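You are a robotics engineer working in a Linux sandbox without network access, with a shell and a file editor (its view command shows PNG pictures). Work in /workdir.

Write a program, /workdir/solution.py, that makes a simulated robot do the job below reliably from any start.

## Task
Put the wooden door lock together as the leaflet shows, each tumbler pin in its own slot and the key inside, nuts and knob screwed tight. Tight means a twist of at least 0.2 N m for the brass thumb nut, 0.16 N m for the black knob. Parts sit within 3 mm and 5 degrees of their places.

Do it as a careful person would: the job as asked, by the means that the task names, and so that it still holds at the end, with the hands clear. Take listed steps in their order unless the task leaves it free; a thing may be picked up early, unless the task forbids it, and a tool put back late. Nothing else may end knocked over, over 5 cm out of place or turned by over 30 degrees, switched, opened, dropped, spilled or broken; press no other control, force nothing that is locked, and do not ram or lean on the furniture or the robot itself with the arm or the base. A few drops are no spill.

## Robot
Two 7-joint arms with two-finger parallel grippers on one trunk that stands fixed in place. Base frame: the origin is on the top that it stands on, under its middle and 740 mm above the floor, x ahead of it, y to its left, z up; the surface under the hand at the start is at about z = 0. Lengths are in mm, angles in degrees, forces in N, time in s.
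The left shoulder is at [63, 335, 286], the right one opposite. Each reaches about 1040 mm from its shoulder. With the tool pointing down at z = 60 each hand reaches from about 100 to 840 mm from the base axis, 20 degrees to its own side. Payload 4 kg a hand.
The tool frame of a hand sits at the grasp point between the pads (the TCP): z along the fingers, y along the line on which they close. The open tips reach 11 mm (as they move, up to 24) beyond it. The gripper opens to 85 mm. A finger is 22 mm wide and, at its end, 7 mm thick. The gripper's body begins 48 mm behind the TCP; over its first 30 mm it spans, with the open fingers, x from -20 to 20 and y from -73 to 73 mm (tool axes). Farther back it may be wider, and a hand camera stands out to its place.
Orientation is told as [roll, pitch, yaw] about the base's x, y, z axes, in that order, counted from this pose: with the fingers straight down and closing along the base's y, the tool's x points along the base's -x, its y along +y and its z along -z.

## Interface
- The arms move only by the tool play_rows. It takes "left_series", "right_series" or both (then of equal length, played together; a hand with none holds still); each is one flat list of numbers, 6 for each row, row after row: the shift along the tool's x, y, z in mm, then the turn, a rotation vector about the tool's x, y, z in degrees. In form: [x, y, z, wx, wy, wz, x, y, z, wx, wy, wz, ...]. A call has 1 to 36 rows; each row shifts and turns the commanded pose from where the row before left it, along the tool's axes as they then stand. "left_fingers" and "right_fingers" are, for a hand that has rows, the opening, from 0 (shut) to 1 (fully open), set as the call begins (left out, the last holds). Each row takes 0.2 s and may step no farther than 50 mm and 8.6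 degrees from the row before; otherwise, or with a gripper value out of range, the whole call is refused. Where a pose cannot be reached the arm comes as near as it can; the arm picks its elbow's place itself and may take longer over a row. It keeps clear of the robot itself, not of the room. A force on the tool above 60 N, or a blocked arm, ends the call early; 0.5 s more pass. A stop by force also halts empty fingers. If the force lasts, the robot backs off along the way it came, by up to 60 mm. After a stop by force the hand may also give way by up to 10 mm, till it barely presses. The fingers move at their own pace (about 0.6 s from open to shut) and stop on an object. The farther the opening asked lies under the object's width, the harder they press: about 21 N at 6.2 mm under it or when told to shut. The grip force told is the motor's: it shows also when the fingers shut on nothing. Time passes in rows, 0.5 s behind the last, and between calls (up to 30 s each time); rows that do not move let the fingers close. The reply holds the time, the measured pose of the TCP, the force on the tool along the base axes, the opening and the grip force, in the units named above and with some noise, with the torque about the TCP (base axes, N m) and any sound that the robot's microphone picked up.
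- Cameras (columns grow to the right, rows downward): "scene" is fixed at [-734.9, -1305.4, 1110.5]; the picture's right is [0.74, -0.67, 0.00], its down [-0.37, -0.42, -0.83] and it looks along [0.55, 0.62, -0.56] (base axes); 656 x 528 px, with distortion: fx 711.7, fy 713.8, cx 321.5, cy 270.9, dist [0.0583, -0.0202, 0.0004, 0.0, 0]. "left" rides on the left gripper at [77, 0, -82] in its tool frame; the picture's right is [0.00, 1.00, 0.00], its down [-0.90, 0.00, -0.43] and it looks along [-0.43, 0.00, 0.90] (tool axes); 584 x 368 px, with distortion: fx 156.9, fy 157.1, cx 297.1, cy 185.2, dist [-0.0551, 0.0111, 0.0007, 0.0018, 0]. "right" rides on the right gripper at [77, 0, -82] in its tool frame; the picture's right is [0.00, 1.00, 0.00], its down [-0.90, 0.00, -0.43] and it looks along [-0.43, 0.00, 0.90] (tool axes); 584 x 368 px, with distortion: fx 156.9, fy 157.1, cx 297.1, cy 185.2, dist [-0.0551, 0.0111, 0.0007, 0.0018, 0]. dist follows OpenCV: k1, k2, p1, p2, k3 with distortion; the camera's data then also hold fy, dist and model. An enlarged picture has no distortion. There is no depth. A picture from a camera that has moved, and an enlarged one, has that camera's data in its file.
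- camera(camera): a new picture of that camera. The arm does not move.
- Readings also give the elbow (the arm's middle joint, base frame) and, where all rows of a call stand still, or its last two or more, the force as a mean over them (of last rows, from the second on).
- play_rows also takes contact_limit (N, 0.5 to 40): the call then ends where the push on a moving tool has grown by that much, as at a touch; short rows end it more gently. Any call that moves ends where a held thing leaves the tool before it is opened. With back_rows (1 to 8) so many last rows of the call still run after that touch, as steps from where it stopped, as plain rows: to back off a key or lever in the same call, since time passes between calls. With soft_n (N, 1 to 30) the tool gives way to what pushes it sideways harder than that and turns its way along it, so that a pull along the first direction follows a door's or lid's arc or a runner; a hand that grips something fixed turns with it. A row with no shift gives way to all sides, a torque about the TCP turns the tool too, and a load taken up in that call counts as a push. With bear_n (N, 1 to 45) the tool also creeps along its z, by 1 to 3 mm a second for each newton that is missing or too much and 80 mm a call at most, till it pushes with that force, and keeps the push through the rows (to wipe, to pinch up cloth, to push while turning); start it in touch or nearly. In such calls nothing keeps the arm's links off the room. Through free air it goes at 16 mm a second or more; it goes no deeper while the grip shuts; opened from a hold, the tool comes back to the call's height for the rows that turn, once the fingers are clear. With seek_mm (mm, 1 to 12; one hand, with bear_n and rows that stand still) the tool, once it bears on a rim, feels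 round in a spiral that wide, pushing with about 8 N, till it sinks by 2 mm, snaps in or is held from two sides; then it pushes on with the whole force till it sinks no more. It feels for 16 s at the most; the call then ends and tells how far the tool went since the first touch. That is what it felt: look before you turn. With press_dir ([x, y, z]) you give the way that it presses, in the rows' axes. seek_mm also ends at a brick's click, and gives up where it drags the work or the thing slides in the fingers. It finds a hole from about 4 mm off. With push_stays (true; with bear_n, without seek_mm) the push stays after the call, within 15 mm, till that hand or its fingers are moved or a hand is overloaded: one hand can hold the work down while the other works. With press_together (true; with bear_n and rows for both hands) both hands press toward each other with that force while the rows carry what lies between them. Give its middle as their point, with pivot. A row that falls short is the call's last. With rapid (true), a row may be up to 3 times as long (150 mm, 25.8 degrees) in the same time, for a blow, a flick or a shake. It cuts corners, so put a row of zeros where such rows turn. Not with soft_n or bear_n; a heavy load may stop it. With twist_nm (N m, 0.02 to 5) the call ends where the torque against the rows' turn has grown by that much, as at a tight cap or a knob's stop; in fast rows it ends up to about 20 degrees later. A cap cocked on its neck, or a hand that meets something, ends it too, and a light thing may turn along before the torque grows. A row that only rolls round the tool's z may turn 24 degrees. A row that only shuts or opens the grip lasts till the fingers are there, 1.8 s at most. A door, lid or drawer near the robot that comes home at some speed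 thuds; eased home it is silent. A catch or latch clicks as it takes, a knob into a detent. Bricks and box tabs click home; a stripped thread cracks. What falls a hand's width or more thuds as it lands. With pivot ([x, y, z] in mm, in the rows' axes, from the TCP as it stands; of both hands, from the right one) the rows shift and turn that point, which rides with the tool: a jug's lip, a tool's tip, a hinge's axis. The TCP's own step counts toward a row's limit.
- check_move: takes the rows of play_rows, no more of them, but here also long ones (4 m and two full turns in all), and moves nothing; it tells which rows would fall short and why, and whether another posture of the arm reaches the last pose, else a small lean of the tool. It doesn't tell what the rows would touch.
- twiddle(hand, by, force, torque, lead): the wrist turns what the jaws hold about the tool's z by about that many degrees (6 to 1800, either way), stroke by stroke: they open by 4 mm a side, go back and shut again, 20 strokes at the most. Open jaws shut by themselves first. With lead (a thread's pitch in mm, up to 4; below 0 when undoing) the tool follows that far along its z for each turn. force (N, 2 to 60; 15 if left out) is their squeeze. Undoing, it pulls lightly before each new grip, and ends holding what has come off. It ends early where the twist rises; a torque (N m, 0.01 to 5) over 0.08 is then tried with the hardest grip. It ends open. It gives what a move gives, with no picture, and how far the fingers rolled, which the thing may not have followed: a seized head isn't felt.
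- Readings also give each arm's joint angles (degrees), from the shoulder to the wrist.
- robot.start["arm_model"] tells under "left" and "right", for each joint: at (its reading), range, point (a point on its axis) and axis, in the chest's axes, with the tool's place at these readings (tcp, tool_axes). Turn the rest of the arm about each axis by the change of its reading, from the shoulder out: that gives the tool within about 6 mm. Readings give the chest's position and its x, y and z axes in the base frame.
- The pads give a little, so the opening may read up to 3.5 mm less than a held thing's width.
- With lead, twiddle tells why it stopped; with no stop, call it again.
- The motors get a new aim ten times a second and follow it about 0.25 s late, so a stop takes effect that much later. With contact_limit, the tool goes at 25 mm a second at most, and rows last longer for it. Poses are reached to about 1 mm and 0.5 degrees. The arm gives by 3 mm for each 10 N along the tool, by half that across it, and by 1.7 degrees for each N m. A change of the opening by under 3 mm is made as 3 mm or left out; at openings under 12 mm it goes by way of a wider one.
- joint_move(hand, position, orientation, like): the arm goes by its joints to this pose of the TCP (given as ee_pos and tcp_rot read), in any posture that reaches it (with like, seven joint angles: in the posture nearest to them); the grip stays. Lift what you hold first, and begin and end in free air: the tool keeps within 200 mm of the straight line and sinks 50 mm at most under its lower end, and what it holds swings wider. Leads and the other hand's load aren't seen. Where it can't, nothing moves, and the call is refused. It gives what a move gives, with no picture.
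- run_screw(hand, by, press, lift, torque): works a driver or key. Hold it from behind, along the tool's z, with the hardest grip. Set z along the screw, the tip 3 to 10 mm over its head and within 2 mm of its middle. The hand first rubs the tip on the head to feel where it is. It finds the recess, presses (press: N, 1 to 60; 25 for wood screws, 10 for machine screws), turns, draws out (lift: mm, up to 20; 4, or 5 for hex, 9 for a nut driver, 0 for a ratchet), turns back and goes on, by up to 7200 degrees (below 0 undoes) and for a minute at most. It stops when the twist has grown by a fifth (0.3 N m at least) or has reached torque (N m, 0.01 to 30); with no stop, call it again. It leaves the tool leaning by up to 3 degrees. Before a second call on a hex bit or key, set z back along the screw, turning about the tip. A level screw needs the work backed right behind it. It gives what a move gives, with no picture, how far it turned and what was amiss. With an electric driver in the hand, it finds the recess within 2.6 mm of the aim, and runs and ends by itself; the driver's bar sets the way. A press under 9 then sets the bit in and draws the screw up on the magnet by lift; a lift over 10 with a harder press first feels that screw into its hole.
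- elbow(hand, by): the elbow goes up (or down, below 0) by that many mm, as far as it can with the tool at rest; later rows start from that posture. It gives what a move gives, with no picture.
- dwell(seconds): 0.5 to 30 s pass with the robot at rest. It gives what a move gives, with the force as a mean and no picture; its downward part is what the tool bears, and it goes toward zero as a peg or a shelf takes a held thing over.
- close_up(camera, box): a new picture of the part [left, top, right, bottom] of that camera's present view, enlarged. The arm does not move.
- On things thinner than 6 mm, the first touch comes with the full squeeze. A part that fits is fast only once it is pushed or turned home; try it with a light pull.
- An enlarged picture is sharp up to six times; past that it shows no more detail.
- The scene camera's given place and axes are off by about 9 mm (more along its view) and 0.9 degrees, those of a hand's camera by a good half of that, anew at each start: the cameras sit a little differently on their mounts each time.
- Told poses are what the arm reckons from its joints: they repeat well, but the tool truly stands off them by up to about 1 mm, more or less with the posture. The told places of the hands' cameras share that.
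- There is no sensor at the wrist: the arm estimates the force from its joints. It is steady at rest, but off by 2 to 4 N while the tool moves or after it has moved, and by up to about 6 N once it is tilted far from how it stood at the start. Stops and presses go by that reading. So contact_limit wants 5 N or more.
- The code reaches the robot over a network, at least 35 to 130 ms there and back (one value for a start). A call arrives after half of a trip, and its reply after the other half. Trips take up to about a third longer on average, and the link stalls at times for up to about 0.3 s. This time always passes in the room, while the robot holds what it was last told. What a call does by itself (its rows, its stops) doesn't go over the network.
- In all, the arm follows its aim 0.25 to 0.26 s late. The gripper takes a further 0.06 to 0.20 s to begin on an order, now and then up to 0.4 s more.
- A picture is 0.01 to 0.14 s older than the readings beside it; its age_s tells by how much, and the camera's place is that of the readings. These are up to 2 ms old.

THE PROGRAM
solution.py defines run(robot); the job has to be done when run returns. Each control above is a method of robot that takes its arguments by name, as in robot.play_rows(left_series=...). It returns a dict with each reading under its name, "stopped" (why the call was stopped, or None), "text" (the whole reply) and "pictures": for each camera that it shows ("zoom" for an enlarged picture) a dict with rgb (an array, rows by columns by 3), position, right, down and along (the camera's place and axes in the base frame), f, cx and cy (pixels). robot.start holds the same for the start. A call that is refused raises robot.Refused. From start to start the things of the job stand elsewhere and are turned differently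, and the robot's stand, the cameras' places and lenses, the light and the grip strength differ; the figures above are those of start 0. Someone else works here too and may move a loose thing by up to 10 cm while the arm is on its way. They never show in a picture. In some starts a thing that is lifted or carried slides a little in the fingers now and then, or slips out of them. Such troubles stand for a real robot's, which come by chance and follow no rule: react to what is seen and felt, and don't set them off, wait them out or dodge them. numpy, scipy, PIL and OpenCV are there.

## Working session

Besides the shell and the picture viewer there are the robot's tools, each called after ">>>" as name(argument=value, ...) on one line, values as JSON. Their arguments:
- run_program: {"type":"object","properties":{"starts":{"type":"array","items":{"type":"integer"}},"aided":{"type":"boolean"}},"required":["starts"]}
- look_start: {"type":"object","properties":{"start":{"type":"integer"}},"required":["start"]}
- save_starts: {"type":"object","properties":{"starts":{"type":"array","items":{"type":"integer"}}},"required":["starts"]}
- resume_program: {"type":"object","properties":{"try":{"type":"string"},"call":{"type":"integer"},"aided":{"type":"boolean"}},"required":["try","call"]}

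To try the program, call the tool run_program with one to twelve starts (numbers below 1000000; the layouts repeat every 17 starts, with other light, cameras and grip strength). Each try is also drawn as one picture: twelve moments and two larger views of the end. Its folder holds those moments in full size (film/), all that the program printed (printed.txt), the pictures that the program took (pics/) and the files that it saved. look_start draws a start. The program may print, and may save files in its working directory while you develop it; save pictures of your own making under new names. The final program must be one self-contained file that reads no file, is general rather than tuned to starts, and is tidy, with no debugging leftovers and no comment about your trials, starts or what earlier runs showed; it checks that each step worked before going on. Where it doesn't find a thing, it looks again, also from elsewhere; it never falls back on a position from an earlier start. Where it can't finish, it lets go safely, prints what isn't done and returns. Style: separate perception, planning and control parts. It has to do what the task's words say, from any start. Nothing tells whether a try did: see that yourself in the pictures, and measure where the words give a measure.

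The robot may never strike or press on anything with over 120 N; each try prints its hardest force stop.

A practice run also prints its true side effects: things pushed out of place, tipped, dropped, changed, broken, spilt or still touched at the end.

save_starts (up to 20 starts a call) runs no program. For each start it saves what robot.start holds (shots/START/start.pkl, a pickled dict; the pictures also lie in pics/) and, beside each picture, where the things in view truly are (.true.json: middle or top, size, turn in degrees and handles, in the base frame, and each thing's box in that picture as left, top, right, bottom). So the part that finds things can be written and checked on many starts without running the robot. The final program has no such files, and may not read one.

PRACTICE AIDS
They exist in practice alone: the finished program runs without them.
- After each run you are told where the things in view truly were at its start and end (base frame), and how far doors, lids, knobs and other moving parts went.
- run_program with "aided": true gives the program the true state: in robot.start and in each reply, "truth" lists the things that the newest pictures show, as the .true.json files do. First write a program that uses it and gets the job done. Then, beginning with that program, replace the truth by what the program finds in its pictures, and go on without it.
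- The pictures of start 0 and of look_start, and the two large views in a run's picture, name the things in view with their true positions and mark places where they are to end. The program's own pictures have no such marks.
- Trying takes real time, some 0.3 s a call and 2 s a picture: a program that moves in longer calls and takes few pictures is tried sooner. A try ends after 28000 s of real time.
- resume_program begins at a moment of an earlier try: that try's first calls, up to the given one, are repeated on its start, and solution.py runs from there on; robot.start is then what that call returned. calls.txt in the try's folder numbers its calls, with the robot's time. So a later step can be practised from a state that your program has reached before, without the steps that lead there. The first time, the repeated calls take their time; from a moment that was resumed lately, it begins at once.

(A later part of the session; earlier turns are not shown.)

```bash
cd /workdir; ls; cat build.sh; wc -l src/*.py; cat src/a_models.py
```

```text
build.sh
dev
pics
runs
shots
solution.py
src
start0
tmp1.py
#!/bin/bash
# dev build keeps the lines marked DBG; "final" strips them; "fault P" is a dev build that drops parts on purpose
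cd /workdir
cat src/[a-z]_*.py src/ZZ_debug.py > dev/prog.py
cat src/[a-z]_*.py | grep -v '#DBG' > dev/final.py
if [ "$1" = final ]; then cp dev/final.py solution.py; elif [ "$1" = dev ]; then cp dev/prog.py solution.py
elif [ "$1" = fault ]; then sed "s/^FAULTS = 0.0/FAULTS = $2/" dev/prog.py > solution.py; fi
    88 src/ZZ_debug.py
   390 src/a_models.py
   603 src/b_perception.py
   512 src/c_planning.py
   158 src/d_control.py
   671 src/e_job.py
  2422 total
"""Assemble the wooden door lock: bar, four pins, key, front board, four nuts, knob.

The file has five parts: geometry and models, perception, planning, control, and the job.
Lengths are in mm and angles in degrees. Poses are 4 x 4 matrices in the base frame.
The lock's own frame lies on the bench amid its four studs, with x towards the knob and
y towards the heads of the pins.
"""
import contextlib
import functools
import itertools
from collections import Counter, namedtuple
from dataclasses import dataclass

import cv2
import numpy as np
from scipy.linalg import eigh
from scipy.ndimage import gaussian_filter
from scipy.optimize import least_squares
from scipy.spatial import Delaunay
from scipy.spatial.transform import Rotation

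# ======================================================================================
# Geometry and models
# ======================================================================================

X, Y, Z = np.eye(3)
inv = np.linalg.inv
norm = np.linalg.norm
RANDOM = np.random.default_rng()


def shift(x=0.0, y=0.0, z=0.0):
    pose = np.eye(4)
    pose[:3, 3] = x, y, z
    return pose


def spin(axis, angle):
    pose = np.eye(4)
    pose[:3, :3] = cv2.Rodrigues(np.radians(angle) * np.asarray(axis, float))[0]
    return pose


def from_twist(twist):
    """The pose with this shift and this rotation vector."""
    return shift(*twist[:3]) @ spin(twist[3:], 1.0)


def to_twist(pose):
    return np.r_[pose[:3, 3], Rotation.from_matrix(pose[:3, :3]).as_rotvec(degrees=True)]


def place_of(pose):
    return pose[:3, 3]


def heading(pose):
    return np.degrees(np.arctan2(pose[1, 0], pose[0, 0]))


def levelled(pose):
    """The pose laid flat on the bench."""
    return shift(*pose[:2, 3]) @ spin(Z, heading(pose))


def lifted(pose, height):
    return shift(0, 0, height) @ pose


def lean(pose):
    """The angle between a pose's z axis and the vertical line."""
    return np.degrees(np.arccos(min(1.0, abs(pose[2, 2]))))


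def alike(a, b, mm, degrees):
    """Whether two poses are within so much of each other."""
    twist = to_twist(inv(a) @ b)
    return norm(twist[:3]) <= mm and norm(twist[3:]) <= degrees


def carry(pose, points):
    return np.asarray(points) @ pose[:3, :3].T + pose[:3, 3]


def wrap(angle):
    return (angle + 180.0) % 360.0 - 180.0


def grid(*axes):
    return np.stack(np.meshgrid(*axes, indexing="ij"), -1).reshape(-1, len(axes))


def spaced(low, high, step):
    return np.linspace(low, high, max(2, int(np.ceil((high - low) / step)) + 1))


def all_round(count):
    """Directions that are spread evenly over the sphere."""
    steps = np.arange(count) + 0.5
    height, angle = 1 - 2 * steps / count, steps * np.pi * (3 - np.sqrt(5))
    return np.c_[np.sqrt(1 - height ** 2) * np.cos(angle), np.sqrt(1 - height ** 2) * np.sin(angle), height]


class Shape:
    """A rigid body of boxes (x0, x1, y0, y1, z0, z1), upright drums (x, y, radius, z0, z1)
    and the rims of holes (x, y, radius, z)."""

    def __init__(self, boxes=(), drums=(), holes=(), step=3.0):
        self.boxes = np.array(boxes, float).reshape(-1, 3, 2)
        self.drums = np.array(drums, float).reshape(-1, 5)
        self.holes = np.array(holes, float).reshape(-1, 4)
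        self.step = step
        around = [[(x - r, x + r), (y - r, y + r), (z0, z1)] for x, y, r, z0, z1 in self.drums]
        self.blocks = np.concatenate([self.boxes, np.reshape(around, (-1, 3, 2))])
        self.low, self.high = self.blocks[:, :, 0].min(0), self.blocks[:, :, 1].max(0)
        self.middle = (self.low + self.high) / 2
        self.radius = norm(self.high - self.middle)
        self.corners = grid(*zip(self.low, self.high))

    def distance(self, points):
        """How far each point is outside the body; below zero within it."""
        best = np.full(len(points), np.inf)
        if len(self.boxes):
            out = np.maximum(self.boxes[:, :, 0] - points[:, None], points[:, None] - self.boxes[:, :, 1])
            best = (norm(np.maximum(out, 0), axis=2) + np.minimum(out.max(2), 0)).min(1)
        for x, y, r, z0, z1 in self.drums:
            side = np.hypot(points[:, 0] - x, points[:, 1] - y) - r
            end = np.maximum(z0 - points[:, 2], points[:, 2] - z1)
            out = np.hypot(np.maximum(side, 0), np.maximum(end, 0)) + np.minimum(np.maximum(side, end), 0)
            best = np.minimum(best, out)
        return best

    def hides(self, eye, points):
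        """Which of the points the body hides from the eye."""
        def cuts(low, high):
            a, b = (low + 0.3 - eye) / ray, (high - 0.3 - eye) / ray
            enter, leave = np.minimum(a, b).max(1), np.maximum(a, b).min(1)
            return (enter < leave) & (enter < 1) & (leave > 0)

        ray = points - eye
        ray[np.abs(ray) < 1e-9] = 1e-9
        near = cuts(self.low - 0.3, self.high + 0.3)
        ray, hidden = ray[near], np.zeros(near.sum(), bool)
        for box in self.boxes:
            hidden |= cuts(*box.T)
        for x, y, r, z0, z1 in self.drums:
            off = eye[:2] - (x, y)
            square, mixed = (ray[:, :2] ** 2).sum(1), ray[:, :2] @ off
            root = np.sqrt(np.maximum(mixed ** 2 - square * (off @ off - (r - 0.25) ** 2), 0))
            a, b = (z0 + 0.1 - eye[2]) / ray[:, 2], (z1 - 0.1 - eye[2]) / ray[:, 2]
            enter = np.maximum((-mixed - root) / square, np.minimum(a, b))
            leave = np.minimum((-mixed + root) / square, np.maximum(a, b))
            hidden |= (enter < leave) & (enter < 1) & (leave > 0)
        near[near] = hidden
        return near

    def creases(self):
        """Points on the body's sharp edges and the edges' directions there."""
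        points, directions = [], []
        for box, axis in itertools.product(self.boxes, range(3)):
            a, b = np.delete(np.eye(3), axis, 0)
            values = list(box)
            values[axis] = spaced(box[axis, 0] + 1.5, box[axis, 1] - 1.5, self.step)
            line = grid(*values)
            filled = sum(self.distance(line + 0.5 * (i * a + j * b)) < 0 for i in (1, -1) for j in (1, -1))
            points.append(line[filled % 2 == 1])
            directions.append(np.tile(np.eye(3)[axis], (len(points[-1]), 1)))
        rims = [(x, y, r, z) for x, y, r, *ends in self.drums for z in ends
                if not any(wider > r and z in faces for _, _, wider, *faces in self.drums)] + list(self.holes)
        for x, y, r, z in rims:
            angle = np.linspace(0, 2 * np.pi, max(12, int(2 * np.pi * r / self.step)), endpoint=False)
            cos, sin = np.cos(angle), np.sin(angle)
            points.append(np.c_[x + r * cos, y + r * sin, z + 0 * cos])
            directions.append(np.c_[-sin, cos, 0 * cos])
        return np.concatenate(points), np.concatenate(directions)

    def edges_from(self, eye):
        """The creases and the drums' outlines that an eye at this place sees."""
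        points, directions = self.creases
        for x, y, r, z0, z1 in self.drums[self.drums[:, 4] - self.drums[:, 3] > 6]:
            off = eye[:2] - (x, y)
            half = np.arccos(min(1.0, r / max(norm(off), 1e-6)))
            for angle in np.arctan2(off[1], off[0]) + np.array([half, -half]):
                line = grid([x + r * np.cos(angle)], [y + r * np.sin(angle)], spaced(z0 + 1.5, z1 - 1.5, self.step))
                points, directions = np.r_[points, line], np.r_[directions, np.tile(Z, (len(line), 1))]
        seen = ~self.hides(eye, points)
        return points[seen], directions[seen]

    def skin(self):
        """Points spread over the body's surface."""
        points = [grid(*(spaced(a, b, np.clip(np.ptp(block, axis=1).min(), 5, 16)) for a, b in block))
                  for block in self.boxes]
        points += [grid([0], [0], [z0, (z0 + z1) / 2, z1]) + (x + r * np.cos(angle), y + r * np.sin(angle), 0)
                   for x, y, r, z0, z1 in self.drums for angle in np.arange(12) * np.pi / 6]
        points = np.concatenate(points)
        return points[self.distance(points) > -0.1]

    def core(self):
        """Points well within the body."""
        points = grid(*(spaced(a + 2.5, b - 2.5, max(3, (b - a) / 12)) for a, b in zip(self.low, self.high)))
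        return points[self.distance(points) < -2]

    def facets(self):
        """Points scattered over the surface, counted from the middle, and the normals there; one to a column."""
        points = RANDOM.uniform(self.low - 1, self.high + 1, (40000, 3))
        points = points[np.abs(self.distance(points) - 0.5) < 0.5][:300]
        gaps = self.distance(points)
        normals = np.array([self.distance(points + 0.01 * axis) - gaps for axis in (X, Y, Z)]) / 0.01
        return np.float32((points - self.middle).T - normals * gaps), np.float32(normals)

    def aspects(self):
        """Directions all round the body, and for each the starts and the ends of dashes along the edges seen from there.

        Edges that run as few others do get more dashes."""
        sides, dashes = all_round(300), []
        for side in sides:
            points, directions = self.edges_from(self.middle + 260 * side)
            shares = np.cumsum((np.abs(directions @ side) < 0.9) / norm(directions @ directions.T, axis=1))
            chosen = np.searchsorted(shares / shares[-1], (np.arange(72) + 0.5) / 72)
            dashes.append((np.r_[points[chosen], (points + directions)[chosen]] - self.middle).T)
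        return np.float32(sides.T), np.float32(dashes)


STUDS = [(88.2 * i, 59.15 * j) for i, j in ((-1, 1), (1, -1), (1, 1), (-1, -1))]
LOCK = Shape(
    boxes=[(-150, 150, -95, 95, 0, 15), (-105, 105, -75, 75, 15, 23.2),
           (-72.2, 72.2, -75, -45.7, 23.2, 31.3), (-72.2, 72.2, 62.75, 75, 23.2, 49),
           (72.2, 105, -75, -45.7, 23.2, 49), (-105, -72.2, -75, -45.7, 23.2, 49),
           (72.2, 105, -14.3, 75, 23.2, 49), (-105, -72.2, 40.3, 75, 23.2, 49),
           (-105, -72.2, -14.3, -7.2, 23.2, 49), (-105, -72.2, -7.2, 40.3, 23.2, 35.5)]
    + [(max(x - 7.33, -72.2) if x > -60 else -72.2, x + 7.33 if x < 60 else 72.2, -14.3, 62.75, 23.2, 31.3)
       for x in range(-60, 61, 30)],
    drums=[(x, y, 2.9, 49, 72.5) for x, y in STUDS],
    holes=[(135.7 * i, 80.3 * j, 3.9, 15) for i in (1, -1) for j in (1, -1)], step=4.0)
BAR_STUD = (130.0, 0.0)
BAR = Shape(
    boxes=[(-150, 150, -15, 5, 0, 23.4), (-150, -68.6, 5, 15, 0, 23.4), (38.6, 150, 5, 15, 0, 23.4)]
    + [(x - 6.4, x + 6.4, 5, 15, 0, 23.4) for x in (-45, -15, 15)],
    drums=[(*BAR_STUD, 2.5, 23.4, 35.3)], step=4.0)
HEADS = {"red": 14, "cream": 26, "black": 8, "yellow": 20}
PINS = {colour: Shape(boxes=[(-7, 7, -38, y, 0, 11.8), (-7, 7, y, 38, 0, 24)], step=2.5)
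        for colour, y in HEADS.items()}
KEY = Shape(
    boxes=[(-119.5, -74.8, -25.9, 8, 0, 11.2), (-74.8, 119.5, -17.7, 0, 0, 11.2)]
    + [(30 * i - 2.0, 30 * i + 9.6, 0, y, 0, 11.2) for i, y in enumerate(HEADS.values())])
BOARD = Shape(boxes=[(-105, 105, -75, 75, 0, 12), (-50, 50, -13, 13, 12, 29)],
              holes=[(x, y, 4.25, 12) for x, y in STUDS], step=4.0)
NUT = Shape(drums=[(0, 0, 8, 0, 5), (0, 0, 12.75, 5, 14)], holes=[(0, 0, 3.15, 0), (0, 0, 3.15, 14)], step=2.0)
KNOB = Shape(drums=[(0, 0, 9.9, 0, 16.3), (0, 0, 14, 16.3, 28), (0, 0, 10, 28, 32)], holes=[(0, 0, 2.7, 0)], step=2.0)

# A grip on an upright part: where the fingers go, the headings of their closing line, the width
# there, and the height of their tips.
Grip = namedtuple("Grip", "x y yaws width floor")
# A grip for a part that lies any way up: its closing line, its width, and points of the faces it takes.
Pinch = namedtuple("Pinch", "axis width face")
# A kind of part. `turns` leave it looking the same, and `rests` are the ways it can lie, upright first.
# `landings` are the ways to set it down, the best first; from an unsteady one it falls into the nearest rest.
# Its tint is how it differs from the bench in log brightness, red over green and green over blue:
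# the usual values and how far they stray.
Kind = namedtuple("Kind", "name shape grips turns tint rests landings pinches")
# A part's place in the lock's frame, the height at which its underside enters, its thread if it has
# one, and its step in the leaflet.
Seat = namedtuple("Seat", "kind pose rim thread step")
Thread = namedtuple("Thread", "pitch twist")

ROUND = tuple(range(0, 360, 15))
UPRIGHT = np.eye(4)


def rests_of(shape, *rolls):
    """The poses of a shape on the bench: upright, and rolled over in these ways."""
    return [UPRIGHT] + [shift(*-carry(roll, shape.core).mean(0)[:2], -carry(roll, shape.skin)[:, 2].min()) @ roll
                        for roll in rolls]


def pinch(axis, x, y, z):
    """The pinch along an axis on the block between these bounds."""
    bounds = np.array([x, y, z], float)
    face = [[(low + high) / 2] if along else spaced(low + 1, high - 1, 2) for (low, high), along in zip(bounds, axis)]
    return Pinch(axis, np.ptp(axis @ bounds), grid(*face))


def board_kind(tint):
    pinches = [pinch(Y, (x - 8, x + 8), (-13, 13), (14, 29)) for x in (0, 25, -25)]
    return Kind("front board", BOARD, [Grip(0, 0, (0,), 26, 14.5)], (0, 180), tint, [UPRIGHT], [UPRIGHT], pinches)


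def bar_kind(tint):
    on_stud_and_end = spin(Y, -2.4) @ spin(X, 180)
    pinches = [pinch(Y, (x - 6, x + 6), (-15, 15), (0, 23.4)) for x in (15, -15, -45, 50)]
    pinches += [pinch(Z, (x - 6, x + 6), (-15, 15), (0, 23.4)) for x in (15, -15, -45, 50)]
    return Kind("bar", BAR, [Grip(x, 0, (0, 180), 30, 11.5) for x in (15, -15)], (0,), tint,
                rests_of(BAR, spin(X, 90), spin(X, -90), on_stud_and_end),
                rests_of(BAR, *(spin(X, roll) for roll in (35, -35, 90, -90, 122, -122, 180))), pinches)


def key_kind(tint):
    blocks = [((-110, -94), (-25.9, 8)), ((-30, -14), (-17.7, 0)), ((-60, -44), (-17.7, 0))]
    pinches = [pinch(axis, x, y, (0, 11.2)) for axis in (Y, Z) for x, y in blocks]
    return Kind("key", KEY, [Grip(-102, -9, (0, 180), 34, 2.5), Grip(-22, -8.85, (0, 180), 17.7, 2.5)], (0,), tint,
                rests_of(KEY, spin(X, 180)), rests_of(KEY, spin(X, 42), spin(X, -42), spin(Y, 33), spin(X, 180)), pinches)


def pin_kind(colour, tint):
    shape, head = PINS[colour], HEADS[colour]
    grips = [Grip(0, min(32, head / 2 + 19), (90, 270), 14, 16), Grip(0, -15, (90, 270), 14, 2.5),
             Grip(0, 0, (0, 180), 76, 2.5)]
    on_head = spin(Y, 180) @ spin(X, -np.degrees(np.arctan2(12.2, 38 + head)))
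    rests = rests_of(shape, spin(Y, 90), spin(Y, -90), on_head)
    pinches = [pinch(Y, (-7, 7), (-38, 38), (0, 11.8))]
    pinches += [pinch(axis, (-7, 7), y, z) for y, z in (((-15, -3), (0, 11.8)), ((26, 38), (0, 24)), ((-38, -26), (0, 11.8)))
                for axis in (X, Z)]
    landings = rests[:3] + rests_of(shape, spin(X, 40), spin(X, -40), on_head)[1:]
    return Kind(f"{colour} pin", shape, grips, (0,), tint, rests, landings, pinches)


def round_kind(name, shape, floor, tint):
    *_, radius, low, high = shape.drums[shape.drums[:, 2].argmax()]
    rests = rests_of(shape, spin(Y, 90), spin(Y, 180))
    pinches = [Pinch(Y, 2 * radius, grid([0], [0], spaced(low, high, 0.5))), pinch(Z, (-7, 7), (-7, 7), (0, shape.high[2]))]
    return Kind(name, shape, [Grip(0, 0, (0,), 2 * radius, floor)], ROUND, tint, rests, rests, pinches)


KINDS = {kind.name: kind for kind in (
    board_kind(((0.33, 0.21, 0.17), (0.35, 0.1, 0.12))),
    bar_kind(((-0.06, 0.19, 0.01), (0.35, 0.12, 0.16))),
    key_kind(((0.64, 0.03, 0.15), (0.45, 0.12, 0.14))),
    pin_kind("yellow", ((0.6, 0.07, 0.6), (0.45, 0.17, 0.33))),
    pin_kind("red", ((-0.18, 0.54, 0.0), (0.5, 0.26, 0.2))),
    pin_kind("cream", ((0.75, -0.05, 0.04), (0.45, 0.14, 0.16))),
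    pin_kind("black", ((-0.25, -0.04, -0.13), (0.55, 0.1, 0.14))),
    round_kind("nut", NUT, 2.5, ((0.5, 0.0, 0.55), (0.8, 0.24, 0.6))),
    round_kind("knob", KNOB, 14.0, ((-0.2, -0.04, -0.13), (0.5, 0.1, 0.15))))}
SEATS = [Seat(KINDS["bar"], shift(15, -30, 23.2), 49, None, 2),
         *(Seat(KINDS[f"{colour} pin"], shift(30 * i - 45, 14.6, 23.2), 47, None, 3) for i, colour in enumerate(HEADS)),
         Seat(KINDS["key"], shift(-49, 12.3, 35.5), 49, None, 4),
         Seat(KINDS["front board"], shift(0, 0, 49), 72.5, None, 5),
         *(Seat(KINDS["nut"], shift(x, y, 61), 72.5, Thread(1.0, 0.26), 6) for x, y in STUDS),
         Seat(KINDS["knob"], shift(145, -30, 46.6), 58.5, Thread(1.0, 0.22), 7)]
STEPS = {seat.kind.name: seat.step for seat in SEATS}

SHEET = Shape(boxes=[(-210, 210, 2, 297, -1.5, 0)], step=6.0)
LEAFLET = Shape(boxes=[(-212, 212, 0, 299, -150, 1)])
LEAFLET_LEAN = spin(X, 62)
LEAFLET_DEPTH = 205.0
TRUNK = [(Shape(boxes=[(-112, 78, -33, 33, 85, 120)],
                drums=[(15, 0, 48, 0, 90), (60, 330, 50, 0, 335), (60, -330, 50, 0, 335)]), np.eye(4)),
         (Shape(drums=[(0, 0, 22, 0, 900)]), shift(10, 0, 110) @ spin(Y, -15.5))]
CAMERA_CASE = Shape(boxes=[(45, 103, -25, 25, -125, -74)])


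def finger_reach(opening):
    """How far the fingertips stand beyond the tool's point at this opening."""
    return float(np.interp(opening, (14, 30, 45, 60, 85), (24.0, 23.6, 21.9, 18.9, 11.1)))


class Part:
    """One part of the kit, with its pose if that is known, its seat if it is in one, and where it was last sought."""

    def __init__(self, kind):
        self.kind = kind
        self.pose = self.seat = self.lost_at = None


@functools.lru_cache(maxsize=None)
def hand_shape(opening):
    """Fingers, knuckles, body and camera of a hand, in the tool's frame."""
    gap, tip = opening / 2, finger_reach(opening)
    finger = [(11, gap, gap + 7.2, tip - 38, tip), (11, gap, gap + 12, tip - 38, tip - 6),
              (11, gap, gap + 13.8, tip - 38, tip - 10), (14, gap + 2, gap + 22, tip - 50, tip - 33),
              (18, min(gap, 24), gap / 2 + 44, -56, tip - 46), (20, 8, gap / 3 + 60, -85, -52)]
    boxes = [(-half, half, *sorted((side * y0, side * y1)), z0, z1)
             for half, y0, y1, z0, z1 in finger for side in (1, -1)]
    boxes += [(-30, 30, -42, 42, -90, -56), (-55, 45, -45, 45, -175, -80), (45, 88, -46, 46, -178, -148)]
    return Shape(boxes=boxes, step=2.0)


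@functools.lru_cache(maxsize=None)
def hand_outline(opening):
    """The hand with a margin round it, within which its own edges could be taken for a part's."""
    boxes = hand_shape(opening).boxes.copy()
    inner = np.abs(boxes[:, 1]).argmin(1)
    for box, side in zip(boxes[:10], inner):
        box[1, side] = np.sign(box[1].sum()) * min(abs(box[1, side]), opening / 2)
    return Shape(boxes=boxes + (-1.6, 1.6))
```

```bash
cd /workdir; cat src/b_perception.py | head -420
```

```text
# ======================================================================================
# Perception
# ======================================================================================

Sighting = namedtuple("Sighting", "pose support")
RESTING = (30, 30, 0.7, 0.3, 0.3, 30)
UNMOVED = (0.7, 1, 0.3, 0.3, 0.3, 0.5)
SLID = (3, 1, 1.5, 0.4, 4, 0.6)
FIXED = (2, 2, 0.7, 0.15, 0.15, 0.4)
THREADED = (0.7, 0.7, 3, 0.2, 0.2, 0.2)
UNBOUND = (30, 30, 30, 10, 10, 30)
BEYOND_DOUBT, CLEAR, SURE, LIKELY, FAINT = 0.85, 0.76, 0.6, 0.45, 0.2


class Lens:
    """A pinhole camera's inner data, with OpenCV's distortion where it is told."""

    def __init__(self, data):
        self.focal = np.array([data["f"], data.get("fy", data["f"])], float)
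        self.centre = np.array([data["cx"], data["cy"]], float)
        self.dist = data.get("dist")
        self.size = np.array(data["rgb"].shape[1::-1])

    def project(self, local):
        flat = local[..., :2] / np.maximum(local[..., 2:], 1.0)
        if self.dist is not None:
            k1, k2, p1, p2, k3 = self.dist
            x, y = flat[..., 0], flat[..., 1]
            r2 = x * x + y * y
            bulge = 1 + r2 * (k1 + r2 * (k2 + r2 * k3))
            flat = np.stack([x * bulge + 2 * p1 * x * y + p2 * (r2 + 2 * x * x),
                             y * bulge + p1 * (r2 + 2 * y * y) + 2 * p2 * x * y], -1)
        return self.centre + self.focal * flat


def told_eye(data):
    """The camera's pose as a picture's data tell it."""
    eye = shift(*data["position"])
    eye[:3, :3] = Rotation.from_matrix(np.array([data["right"], data["down"], data["along"]]).T).as_matrix()
    return eye


class Camera:
    """A hand's camera: its full view's lens and its place on the tool, as told and as measured."""

    def __init__(self, data, tool):
        self.lens = Lens(data)
        self.told_mount = inv(tool) @ told_eye(data)
        self.mount = self.told_mount

    def box_around(self, tool, points):
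        """The part of the full view that holds the points, with the view's own proportions."""
        pixels = self.lens.project(carry(inv(tool @ self.mount), points))
        low, high = (np.clip(edge, 0, self.lens.size) for edge in (pixels.min(0), pixels.max(0)))
        size = self.lens.size * np.clip(((high - low + 6) / self.lens.size).max(), 1 / 6, 1)
        corner = np.clip((low + high - size) / 2, 0, self.lens.size - size)
        return [int(round(v)) for v in (*corner, *(corner + size))]


class View:
    """What a hand's camera has in sight with the tool at a pose and the fingers so far open."""

    def __init__(self, camera, tool, opening):
        self.camera, self.lens, self.tool, self.hand = camera, camera.lens, tool, hand_outline(round(opening))
        self.opening = opening  #DBG

    @property
    def eye(self):
        return self.tool @ self.camera.mount

    def project(self, points):
        return self.lens.project(carry(inv(self.eye), points))

    def scale(self, point):
        """Pixels to the millimetre at this point."""
        return self.lens.focal[0] / max(carry(inv(self.eye), point)[2], 30.0)

    def shows(self, points, covers=()):
        """Which points lie in the frame, hidden neither by the hand nor by the (shape, pose) covers."""
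        local = carry(inv(self.eye), points)
        pixels = self.lens.project(local)
        shown = (local[:, 2] > 20) & (pixels > 3).all(1) & (pixels < self.lens.size - 4).all(1)
        for shape, pose in ((self.hand, self.tool), *covers):
            back = inv(pose)
            shown[shown] = ~shape.hides(carry(back, place_of(self.eye)), carry(back, points[shown]))
        return shown


class Picture(View):
    """A picture of such a view. Its own data give the tool's turn more finely than the readings do."""

    def __init__(self, data, camera, tool_place, opening):
        super().__init__(camera, told_eye(data) @ inv(camera.told_mount), opening)
        self.tool[:3, 3] = tool_place
        self.lens, self.rgb = Lens(data), data["rgb"]
        self.tone = cv2.GaussianBlur(16 * np.sqrt(self.rgb.astype(np.float32) + 10), (0, 0), 0.7)


def sample(image, pixels, how=cv2.INTER_LINEAR):
    """An image's values at a table of pixel positions."""
    pixels = pixels.astype(np.float32)
    return cv2.remap(image, pixels[..., 0], pixels[..., 1], how, borderMode=cv2.BORDER_REPLICATE)


def match_edges(shape, pose, picture, reach, covers, frame):
    """Seek each visible edge of a shape within `reach` to either side of where it should be.

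    For each edge point this gives how far off an edge was found (mm), how strong that is, how that
    offset changes with a twist of the shape in `frame`, and the size of a pixel there."""
    points, directions = shape.edges_from(carry(inv(pose), place_of(picture.eye)))
    points, directions = carry(pose, points), directions @ pose[:3, :3].T
    shown = picture.shows(points, covers)
    for cover, cover_pose in covers:
        shown[shown] = cover.distance(carry(inv(cover_pose), points[shown])) > 1.5
    points, directions = points[shown], directions[shown]
    pixels = picture.project(points)
    slopes = np.stack([picture.project(points + 0.1 * axis) - pixels for axis in (X, Y, Z)], 2) / 0.1
    along = np.einsum("nij,nj->ni", slopes, directions)
    clear = norm(along, axis=1) > 0.3 * norm(slopes, axis=(1, 2)) / np.sqrt(2)
    if clear.sum() < 4:
        return np.zeros((0, 9))
    points, pixels, slopes, along = points[clear], pixels[clear], slopes[clear], along[clear]
    along /= norm(along, axis=1, keepdims=True)
    across = along[:, ::-1] * (1, -1)
    pull = np.einsum("ni,nij->nj", across, slopes)
    scale = norm(pull, axis=1)
    limit = np.maximum(reach * scale, 1.6)
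    steps = np.arange(-np.ceil(limit.max()) - 1.5, np.ceil(limit.max()) + 1.6, 0.5)
    line = pixels[:, None] + steps[:, None] * across[:, None]
    profile = sum(sample(picture.tone, line + k * along[:, None], cv2.INTER_CUBIC) for k in (-1.5, 0, 1.5)) / 3
    rise = norm(profile[:, 2:] - profile[:, :-2], axis=2)
    before, here, after, steps = rise[:, :-2], rise[:, 1:-1], rise[:, 2:], steps[2:-2]
    peak = (here >= before) & (here > after) & (np.abs(steps) <= limit[:, None])
    merit = peak * np.minimum(here, 25) * np.exp(-(steps / limit[:, None]) ** 2)
    best = np.arange(len(points)), merit.argmax(1)
    bend = np.minimum(before[best] - 2 * here[best] + after[best], -1e-6)
    offset = steps[best[1]] + 0.25 * np.clip((before[best] - after[best]) / bend, -1, 1)
    pull = pull / scale[:, None] @ frame[:3, :3]
    turn = np.radians(np.cross(carry(inv(frame), points), pull))
    return np.c_[offset / scale, here[best] * peak[best], 1 / scale, pull, turn]


def fit(shape, guess, pictures, spread, reaches=(3, 2, 1, 0.6), covers=(), frame=None):
    """Move a shape from a guessed pose till its edges lie on those of the pictures.

    `spread` tells how far the guess may be off along and about the axes of `frame`. The support
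    is the share of the shape's visible edges that the pictures then show."""
    frame = guess if frame is None else frame
    prior, twist, pose = np.diag(1 / np.square(spread, dtype=float)), np.zeros(6), guess
    for reach in (*reaches, reaches[-1]):
        found = np.concatenate([match_edges(shape, pose, p, reach, covers, frame) for p in pictures])
        if len(found) < 12:
            return Sighting(guess, 0.0)
        offset, strength, pixel, slopes = found[:, 0], found[:, 1], found[:, 2], found[:, 3:]
        noise = np.maximum(0.15, 0.4 * pixel)
        trust = np.clip((strength - 1.5) / 8, 0, 1) / (2 * noise) ** 2
        step = np.zeros(6)
        for width in (0.6, 0.4, 0.25, 0.25):
            weight = trust / (1 + ((offset - slopes @ step) / np.maximum(noise, width * reach)) ** 2) ** 2
            normal = slopes.T * weight
            step = np.linalg.solve(normal @ slopes + prior, normal @ offset - prior @ twist)
        twist += step
        pose = frame @ from_twist(twist) @ inv(frame) @ guess
        close = np.abs(offset - slopes @ step) < np.maximum(0.45, 0.8 * pixel)
    return Sighting(pose, support_of(close * np.clip((strength - 1.5) / 3, 0, 1), slopes[:, :3]))


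def support_of(shown, normals):
    """How well edges bear a pose out: from the share that is shown, over all and in the weakest direction."""
    share, slack = shown.mean(), 3 * np.eye(3)
    weakest = eigh(normals.T * shown @ normals + share * slack, normals.T @ normals + slack, eigvals_only=True)[0]
    return float(np.sqrt(share * max(weakest, 0)))


def best_of(sightings):
    return max(filter(None, sightings), key=lambda sighting: sighting.support, default=Sighting(None, 0.0))


def distinct(sightings, mm, degrees):
    """Of sightings in order of support, those that are worth a closer look and don't repeat a better one."""
    kept = []
    for seen in sightings:
        if seen.support > FAINT and not any(alike(seen.pose, other.pose, mm, degrees) for other in kept):
            kept.append(seen)
    return kept


def colour_of(tone):
    """Log brightness, red over green and green over blue."""
    red, green, blue = np.moveaxis(2 * np.log(np.maximum(tone, 1.0)), -1, 0)
    return np.stack([green, red - green, green - blue], -1)


def tint_misfit(colour, tint):
    """How far a colour, counted from the bench's, is from a tint; 1 is the rim of what is usual."""
    return np.abs((colour - tint[0]) / tint[1]).max(-1)


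def top_edges(shape, rest):
    """The upper edges of a shape at rest: their heights, and their places and outward normals as complex numbers."""
    up = rest[2, :3]
    points, directions = shape.edges_from(1e5 * up)
    top = (np.abs(directions @ up) < 0.8) & (shape.distance(points + 3 * up) > 0.2)
    keep = np.flatnonzero(top)[::max(1, top.sum() // 70)]
    points, directions = carry(rest, points[keep]), directions[keep] @ rest[:3, :3].T
    spots, normals = points @ (1, 1j, 0), np.exp(1j * np.angle(directions @ (1j, -1, 0)))
    return points[:, 2], spots, np.where(((spots - spots.mean()) / normals).real < 0, -normals, normals)


class PlanView:
    """Pictures redrawn from straight above on a grid, for any height of the things in them."""

    def __init__(self, pictures, frame, low, high, cell, covers=()):
        self.pictures, self.frame, self.covers = pictures, frame, list(covers)
        self.low, self.cell = np.asarray(low, float), cell
        axes = [np.arange(a, b, cell) for a, b in zip(low, high)]
        self.size = tuple(len(axis) for axis in axes)
        self.places = carry(frame, grid(*axes, [0.0]))
        self.layers, self.bench = {}, {}
        for picture in pictures:
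            bare = self.places[::7][picture.shows(self.places[::7], covers)]
            if len(bare) > 20:
                self.bench[picture] = np.median(colour_of(sample(picture.tone, picture.project(bare)[None, :30000])[0]), 0)

    def layer(self, height):
        """The edges, as complex numbers with twice their normal's angle, and the colours at a height."""
        if height not in self.layers:
            points = self.places + height * Z
            edges, colours = np.zeros(self.size, np.complex64), np.zeros((*self.size, 3), np.float32)
            total = np.full(self.size, 1e-9, np.float32)
            for picture, bench in self.bench.items():
                shown = cv2.erode(picture.shows(points, self.covers).reshape(self.size).astype(np.uint8), np.ones((3, 3)))
                if not shown.any():
                    continue
                blur = 0.4 * self.cell * picture.scale(points[shown.ravel() > 0].mean(0))
                tone = sample(cv2.GaussianBlur(picture.tone, (0, 0), blur), picture.project(points).reshape(*self.size, 2))
                dx, dy = (cv2.Scharr(tone, -1, j, 1 - j) / 32 for j in (0, 1))
                edge = ((dx + 1j * dy) ** 2).sum(2) / ((dx * dx + dy * dy).sum(2) + 60)
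                ray = points - place_of(picture.eye)
                weight = shown * (np.abs(ray[:, 2]) / norm(ray, axis=1)).reshape(self.size) ** 8
                edges, total = edges + weight * edge, total + weight
                colours = colours + weight[..., None] * (colour_of(tone) - bench)
            self.layers[height] = ((edges / total).astype(np.complex64), colours / total[..., None], total > 2e-9)
        return self.layers[height]

    def search(self, shape, rest, count, allowed, turns=360):
        """The likeliest poses of a shape that lies as in `rest`, but turned, and shifted to an allowed cell.

        Its four sides are scored apart, so that one strong edge counts for less than a faint outline."""
        heights, spots, normals = top_edges(shape, rest)
        heights, level = np.unique(np.round(heights / 3) * 3, return_inverse=True)
        sides = np.round(np.angle(normals) / (np.pi / 2)) % 4 == np.arange(4)[:, None]
        sizes, reach = np.maximum(sides.sum(1), 1), np.abs(spots).max() / self.cell
        pad = int(reach) + 2
        stack = np.pad([self.layer(height)[0] for height in heights], ((0, 0), (pad, pad), (pad, pad)))
        rows, columns = np.nonzero(allowed)
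        starts = (rows + pad) * stack.shape[2] + columns + pad
        yaws = np.arange(0, max(turns, 1), 360 / np.ceil(4 * reach if turns else 1))
        scores = np.zeros((len(yaws), len(starts)), np.float32)
        for score, turn in zip(scores, np.exp(1j * np.radians(yaws))):
            at = np.round(spots * turn / self.cell)
            offsets = ((level * stack.shape[1] + at.real) * stack.shape[2] + at.imag).astype(int)
            weights = (sides / sizes[:, None] * np.conj(normals * turn) ** 2).astype(np.complex64)
            means = np.einsum("ij,jk->ik", weights, stack.take(offsets[:, None] + starts)).real
            score[:] = np.exp(np.average(np.log(np.maximum(means, 0) + 0.02), 0, np.sqrt(sizes)))
        leads = []
        while len(leads) < count and scores.size and scores.max() > 0.035:
            yaw, cell = np.unravel_index(scores.argmax(), scores.shape)
            place = self.low + self.cell * np.array([rows[cell], columns[cell]])
            leads.append(Sighting(self.frame @ shift(*place) @ spin(Z, yaws[yaw]) @ rest, scores.max()))
            near = np.hypot(rows - rows[cell], columns - columns[cell]) * self.cell < max(10, shape.radius / 8)
            scores[np.ix_(np.abs(wrap(yaws - yaws[yaw])) < 20, near)] = 0
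        return leads


class Relief:
    """What stands around a place besides the known things, from pictures taken at several stands.

    Space is cut into cells; a cell's evidence is high where the stands agree on a surface in it.
    Poses come in bulk here, as arrays of rotations and of the places of a shape's middle."""

    LEVEL = 30.0

    def __init__(self, stands, place, half, known):
        plans = [PlanView(pictures, shift(*place[:2]), (-half, -half), (half, half), 2.0) for pictures in stands]
        self.eyes = [place_of(pictures[0].eye) for pictures in stands]
        self.layers = [plan.layer(self.LEVEL) for plan in plans]
        self.low, self.cell = np.r_[place[:2] - half, -6.0], np.array([2.0, 2.0, 3.0])
        self.size = np.array([*plans[0].size, 40])
        axes = [low + cell * np.arange(size) for low, cell, size in zip(self.low, self.cell, self.size)]
        match, gap = np.stack([self.agreement(height) for height in axes[2]], 2), self.gaps(axes, known)
        foremost = np.clip(1 - (match.max(2, keepdims=True) - match) / 0.25, 0, 1)
        evidence = match * np.where(match > 0, np.clip(gap / 6 - 0.2, 0.1, 1) * foremost, 0.3)
        self.evidence = gaussian_filter(np.pad(evidence[1:-1, 1:-1, 1:-1], 1), 1.0)
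        self.filled = np.float32((gap < -2.5) | (axes[2] == axes[2][-1]))
        self.edges = {blur: [(1 + blur) * np.pad(gaussian_filter(edges, blur)[1:-1, 1:-1], 1) for edges, _, _ in self.layers]
                      for blur in (0.5, 1.5)}

    def gaps(self, axes, known):
        """How far each cell is from the bench and from the known things close to it."""
        gap = np.tile(np.float32(axes[2]), (*self.size[:2], 1))
        for shape, pose in known:
            corners = carry(pose, shape.corners)
            block = tuple(slice(*np.searchsorted(axis, (ends.min() - 8, ends.max() + 8))) for axis, ends in zip(axes, corners.T))
            cells = grid(*(axis[span] for axis, span in zip(axes, block)))
            gap[block] = np.minimum(gap[block], shape.distance(carry(inv(pose), cells)).reshape(gap[block].shape))
        return gap

    def agreement(self, height):
        """How alike the stands' pictures are in their detail, when all they show is taken to be at this height."""
        def nearby(image):
            return cv2.GaussianBlur(image.sum(2), (0, 0), 1.3)

        details = []
        for eye, (_, colours, shown) in zip(self.eyes, self.layers):
            scale = (eye[2] - self.LEVEL) / (eye[2] - height)
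            warp = np.c_[scale * np.eye(2), (1 - scale) * ((eye - self.low) / self.cell)[1::-1]]
            colours, shown = (cv2.warpAffine(np.float32(image), warp, shown.shape[::-1], flags=cv2.INTER_LINEAR | cv2.WARP_INVERSE_MAP)
                              for image in (colours, shown))
            details.append((colours - cv2.GaussianBlur(colours, (0, 0), 1.5), cv2.erode(shown, np.ones((7, 7)))))
        pairs = [(2 * nearby(a * b) / (nearby(a * a + b * b) + 3e-4) - 0.3, shown_a * shown_b)
                 for (a, shown_a), (b, shown_b) in itertools.combinations(details, 2)]
        return sum(match * shown for match, shown in pairs) / (1 + sum(shown for _, shown in pairs))

    def bulk(self, shape, turns, places):
        """How much evidence lies on the shape's upper faces, less its share that is sunk into known things."""
        points, normals = shape.facets
        cells = (turns @ points + np.float32(places - self.low)[..., None]) / np.float32(self.cell[:, None]) + 0.5
        cells = np.ravel_multi_index(tuple(np.int32(cells).swapaxes(0, 1)), self.size, "clip")
        return (np.maximum(turns[:, 2] @ normals, 0) * self.evidence.take(cells) - 0.3 * self.filled.take(cells)).mean(1)

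    def outline(self, shape, turns, places, blur):
        """How well the shape's edges lie on those that each stand shows."""
        (sides, dashes), scores = shape.aspects, []
        for eye, edges in zip(self.eyes, self.edges[blur]):
            rays = np.float32(places - eye)
            rays = turns @ dashes[(np.einsum("ni,nij->nj", -rays, turns) @ sides).argmax(1)] + rays[..., None]
            starts, ends = np.split(rays[:, :2] / rays[:, 2:] * np.float32((self.LEVEL - eye[2]) / self.cell[0]), 2, axis=2)
            cells = np.int32(starts + np.float32((eye - self.low) / self.cell + 0.5)[:2, None])
            found = edges.take(np.ravel_multi_index(tuple(cells.swapaxes(0, 1)), edges.shape, "clip"))
            x, y = (ends - starts).swapaxes(0, 1)
            scores.append(((found.real * (y * y - x * x) - 2 * found.imag * x * y) / (x * x + y * y + 1e-6)).mean(1))
        return np.mean(scores, 0)

    def scattered(self, shape, count):
        """Chance poses that each lay an upper face of the shape on some evidence."""
        points, normals = shape.facets
        turns = np.float32(Rotation.random(3 * count).as_matrix())
        turns = turns[np.ptp(turns[:, 2] @ shape.corners.T, axis=1) < 115][:count]
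        odds = np.maximum(gaussian_filter(self.evidence, (3, 3, 0)), 1e-9).ravel().astype(float) ** 3
        cells = np.transpose(np.unravel_index(RANDOM.choice(len(odds), len(turns), p=odds / odds.sum()), self.size))
        upper = (RANDOM.random((len(turns), points.shape[1])) * (turns[:, 2] @ normals > 0.4)).argmax(1)
        return turns, self.low + self.cell * cells - np.einsum("nij,jn->ni", turns, points[:, upper])

    def varied(self, shape, turns, places, step, leaps):
        """Each pose and eleven variants, about a step away. With leaps, some are rolled, flipped or slid lengthwise."""
        half, count = (shape.high - shape.low) / 2, len(turns)
        lengthwise, levers = np.eye(3)[half.argmax()], np.sqrt(half @ half - half ** 2)
        changes = RANDOM.normal(size=(count, 12, 6)) * (RANDOM.random((count, 12, 6)) < 0.45)
        changes *= step * np.r_[np.sqrt(half / half.min()), 1 / levers]
        changes[:, 0] = 0
        if leaps:
            changes[:, 1:3, 3:] = lengthwise * RANDOM.uniform(-np.pi, np.pi, (count, 2, 1))
            changes[:, 3, 3:] = np.pi * np.eye(3)[RANDOM.integers(3, size=count)]
            changes[:, 4:6] = np.r_[lengthwise, 0, 0, 0] * RANDOM.normal(size=(count, 2, 1)) * half.max() / 4
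        changes, turns = changes.reshape(-1, 6), turns.repeat(12, 0)
        return (turns @ np.float32(Rotation.from_rotvec(changes[:, 3:]).as_matrix()),
                places.repeat(12, 0) + np.einsum("nij,nj->ni", turns, changes[:, :3]))

    def search(self, shape, count):
        """The likeliest poses of a shape that may lie any way up: chance poses, bettered step by step."""
        turns, places = map(np.concatenate, zip(*(self.scattered(shape, 10000) for _ in range(5))))
        scores = np.concatenate([self.bulk(shape, *lot) for lot in zip(np.array_split(turns, 10), np.array_split(places, 10))])
        best = np.argsort(-scores)[:400]
        for stage, step in enumerate(np.r_[np.geomspace(8, 3, 10), np.geomspace(4, 0.8, 40)]):
            turns, places = self.varied(shape, turns[best], places[best], step, stage >= 10)
            scores = self.bulk(shape, turns, places)
            if stage >= 10:
                scores = np.sqrt(np.maximum(scores, 1e-4)) * self.outline(shape, turns, places, 1.5 if step > 1.8 else 0.5)
            best = 12 * np.arange(len(best)) + scores.reshape(-1, 12).argmax(1)
        leads = []
        for i in best[np.argsort(-scores[best])]:
            pose = from_twist(np.r_[places[i], Rotation.from_matrix(turns[i]).as_rotvec(degrees=True)]) @ shift(*-shape.middle)
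            if len(leads) < count and not any(same_lie(shape, pose, lead) for lead in leads):
                leads.append(pose)
        return leads


def same_lie(shape, a, b):
    """Whether two poses put a shape in about the same place. A round one may be turned about its axis."""
    if len(shape.boxes):
        return alike(a, b, 5, 12)
    return norm(place_of(a) - place_of(b)) < 5 and a[:3, 2] @ b[:3, 2] > 0.98


def bench_colour(plans):
    return np.median([colour for plan in plans for colour in plan.bench.values()], 0)


def tint_match(kind, pose, picture, bench):
    """1 if a part at this pose has its kind's colour in the picture, down to 0 if it has not."""
    pixels = picture.project(carry(pose, kind.shape.core))
    colour = np.median(colour_of(sample(picture.tone, pixels[None])[0]), 0) - bench
    return float(np.clip(1.8 - tint_misfit(colour, kind.tint), 0, 1))


def judge(kind, guess, plan, covers):
    """A part fitted to the nearest pictures of a plan; a wrong colour lessens its support."""
    core = carry(guess, kind.shape.core)
    shares = {picture: picture.shows(core, covers).mean() for picture in plan.bench}
    pictures = [picture for picture, share in shares.items() if share > max(0.3, 0.7 * max(shares.values()))]
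    pictures = sorted(pictures, key=lambda picture: -picture.scale(place_of(guess)))[:3]
    if not pictures:
        return None
    spread = RESTING if on_bench(kind, guess) else UNBOUND
    sightings = [fit(kind.shape, guess, [picture], spread, (4, 2, 1, 0.6), covers, shift(*core.mean(0)))
                 for picture in pictures]
    support = np.mean(sorted(sighting.support for sighting in sightings)[-2:])
```

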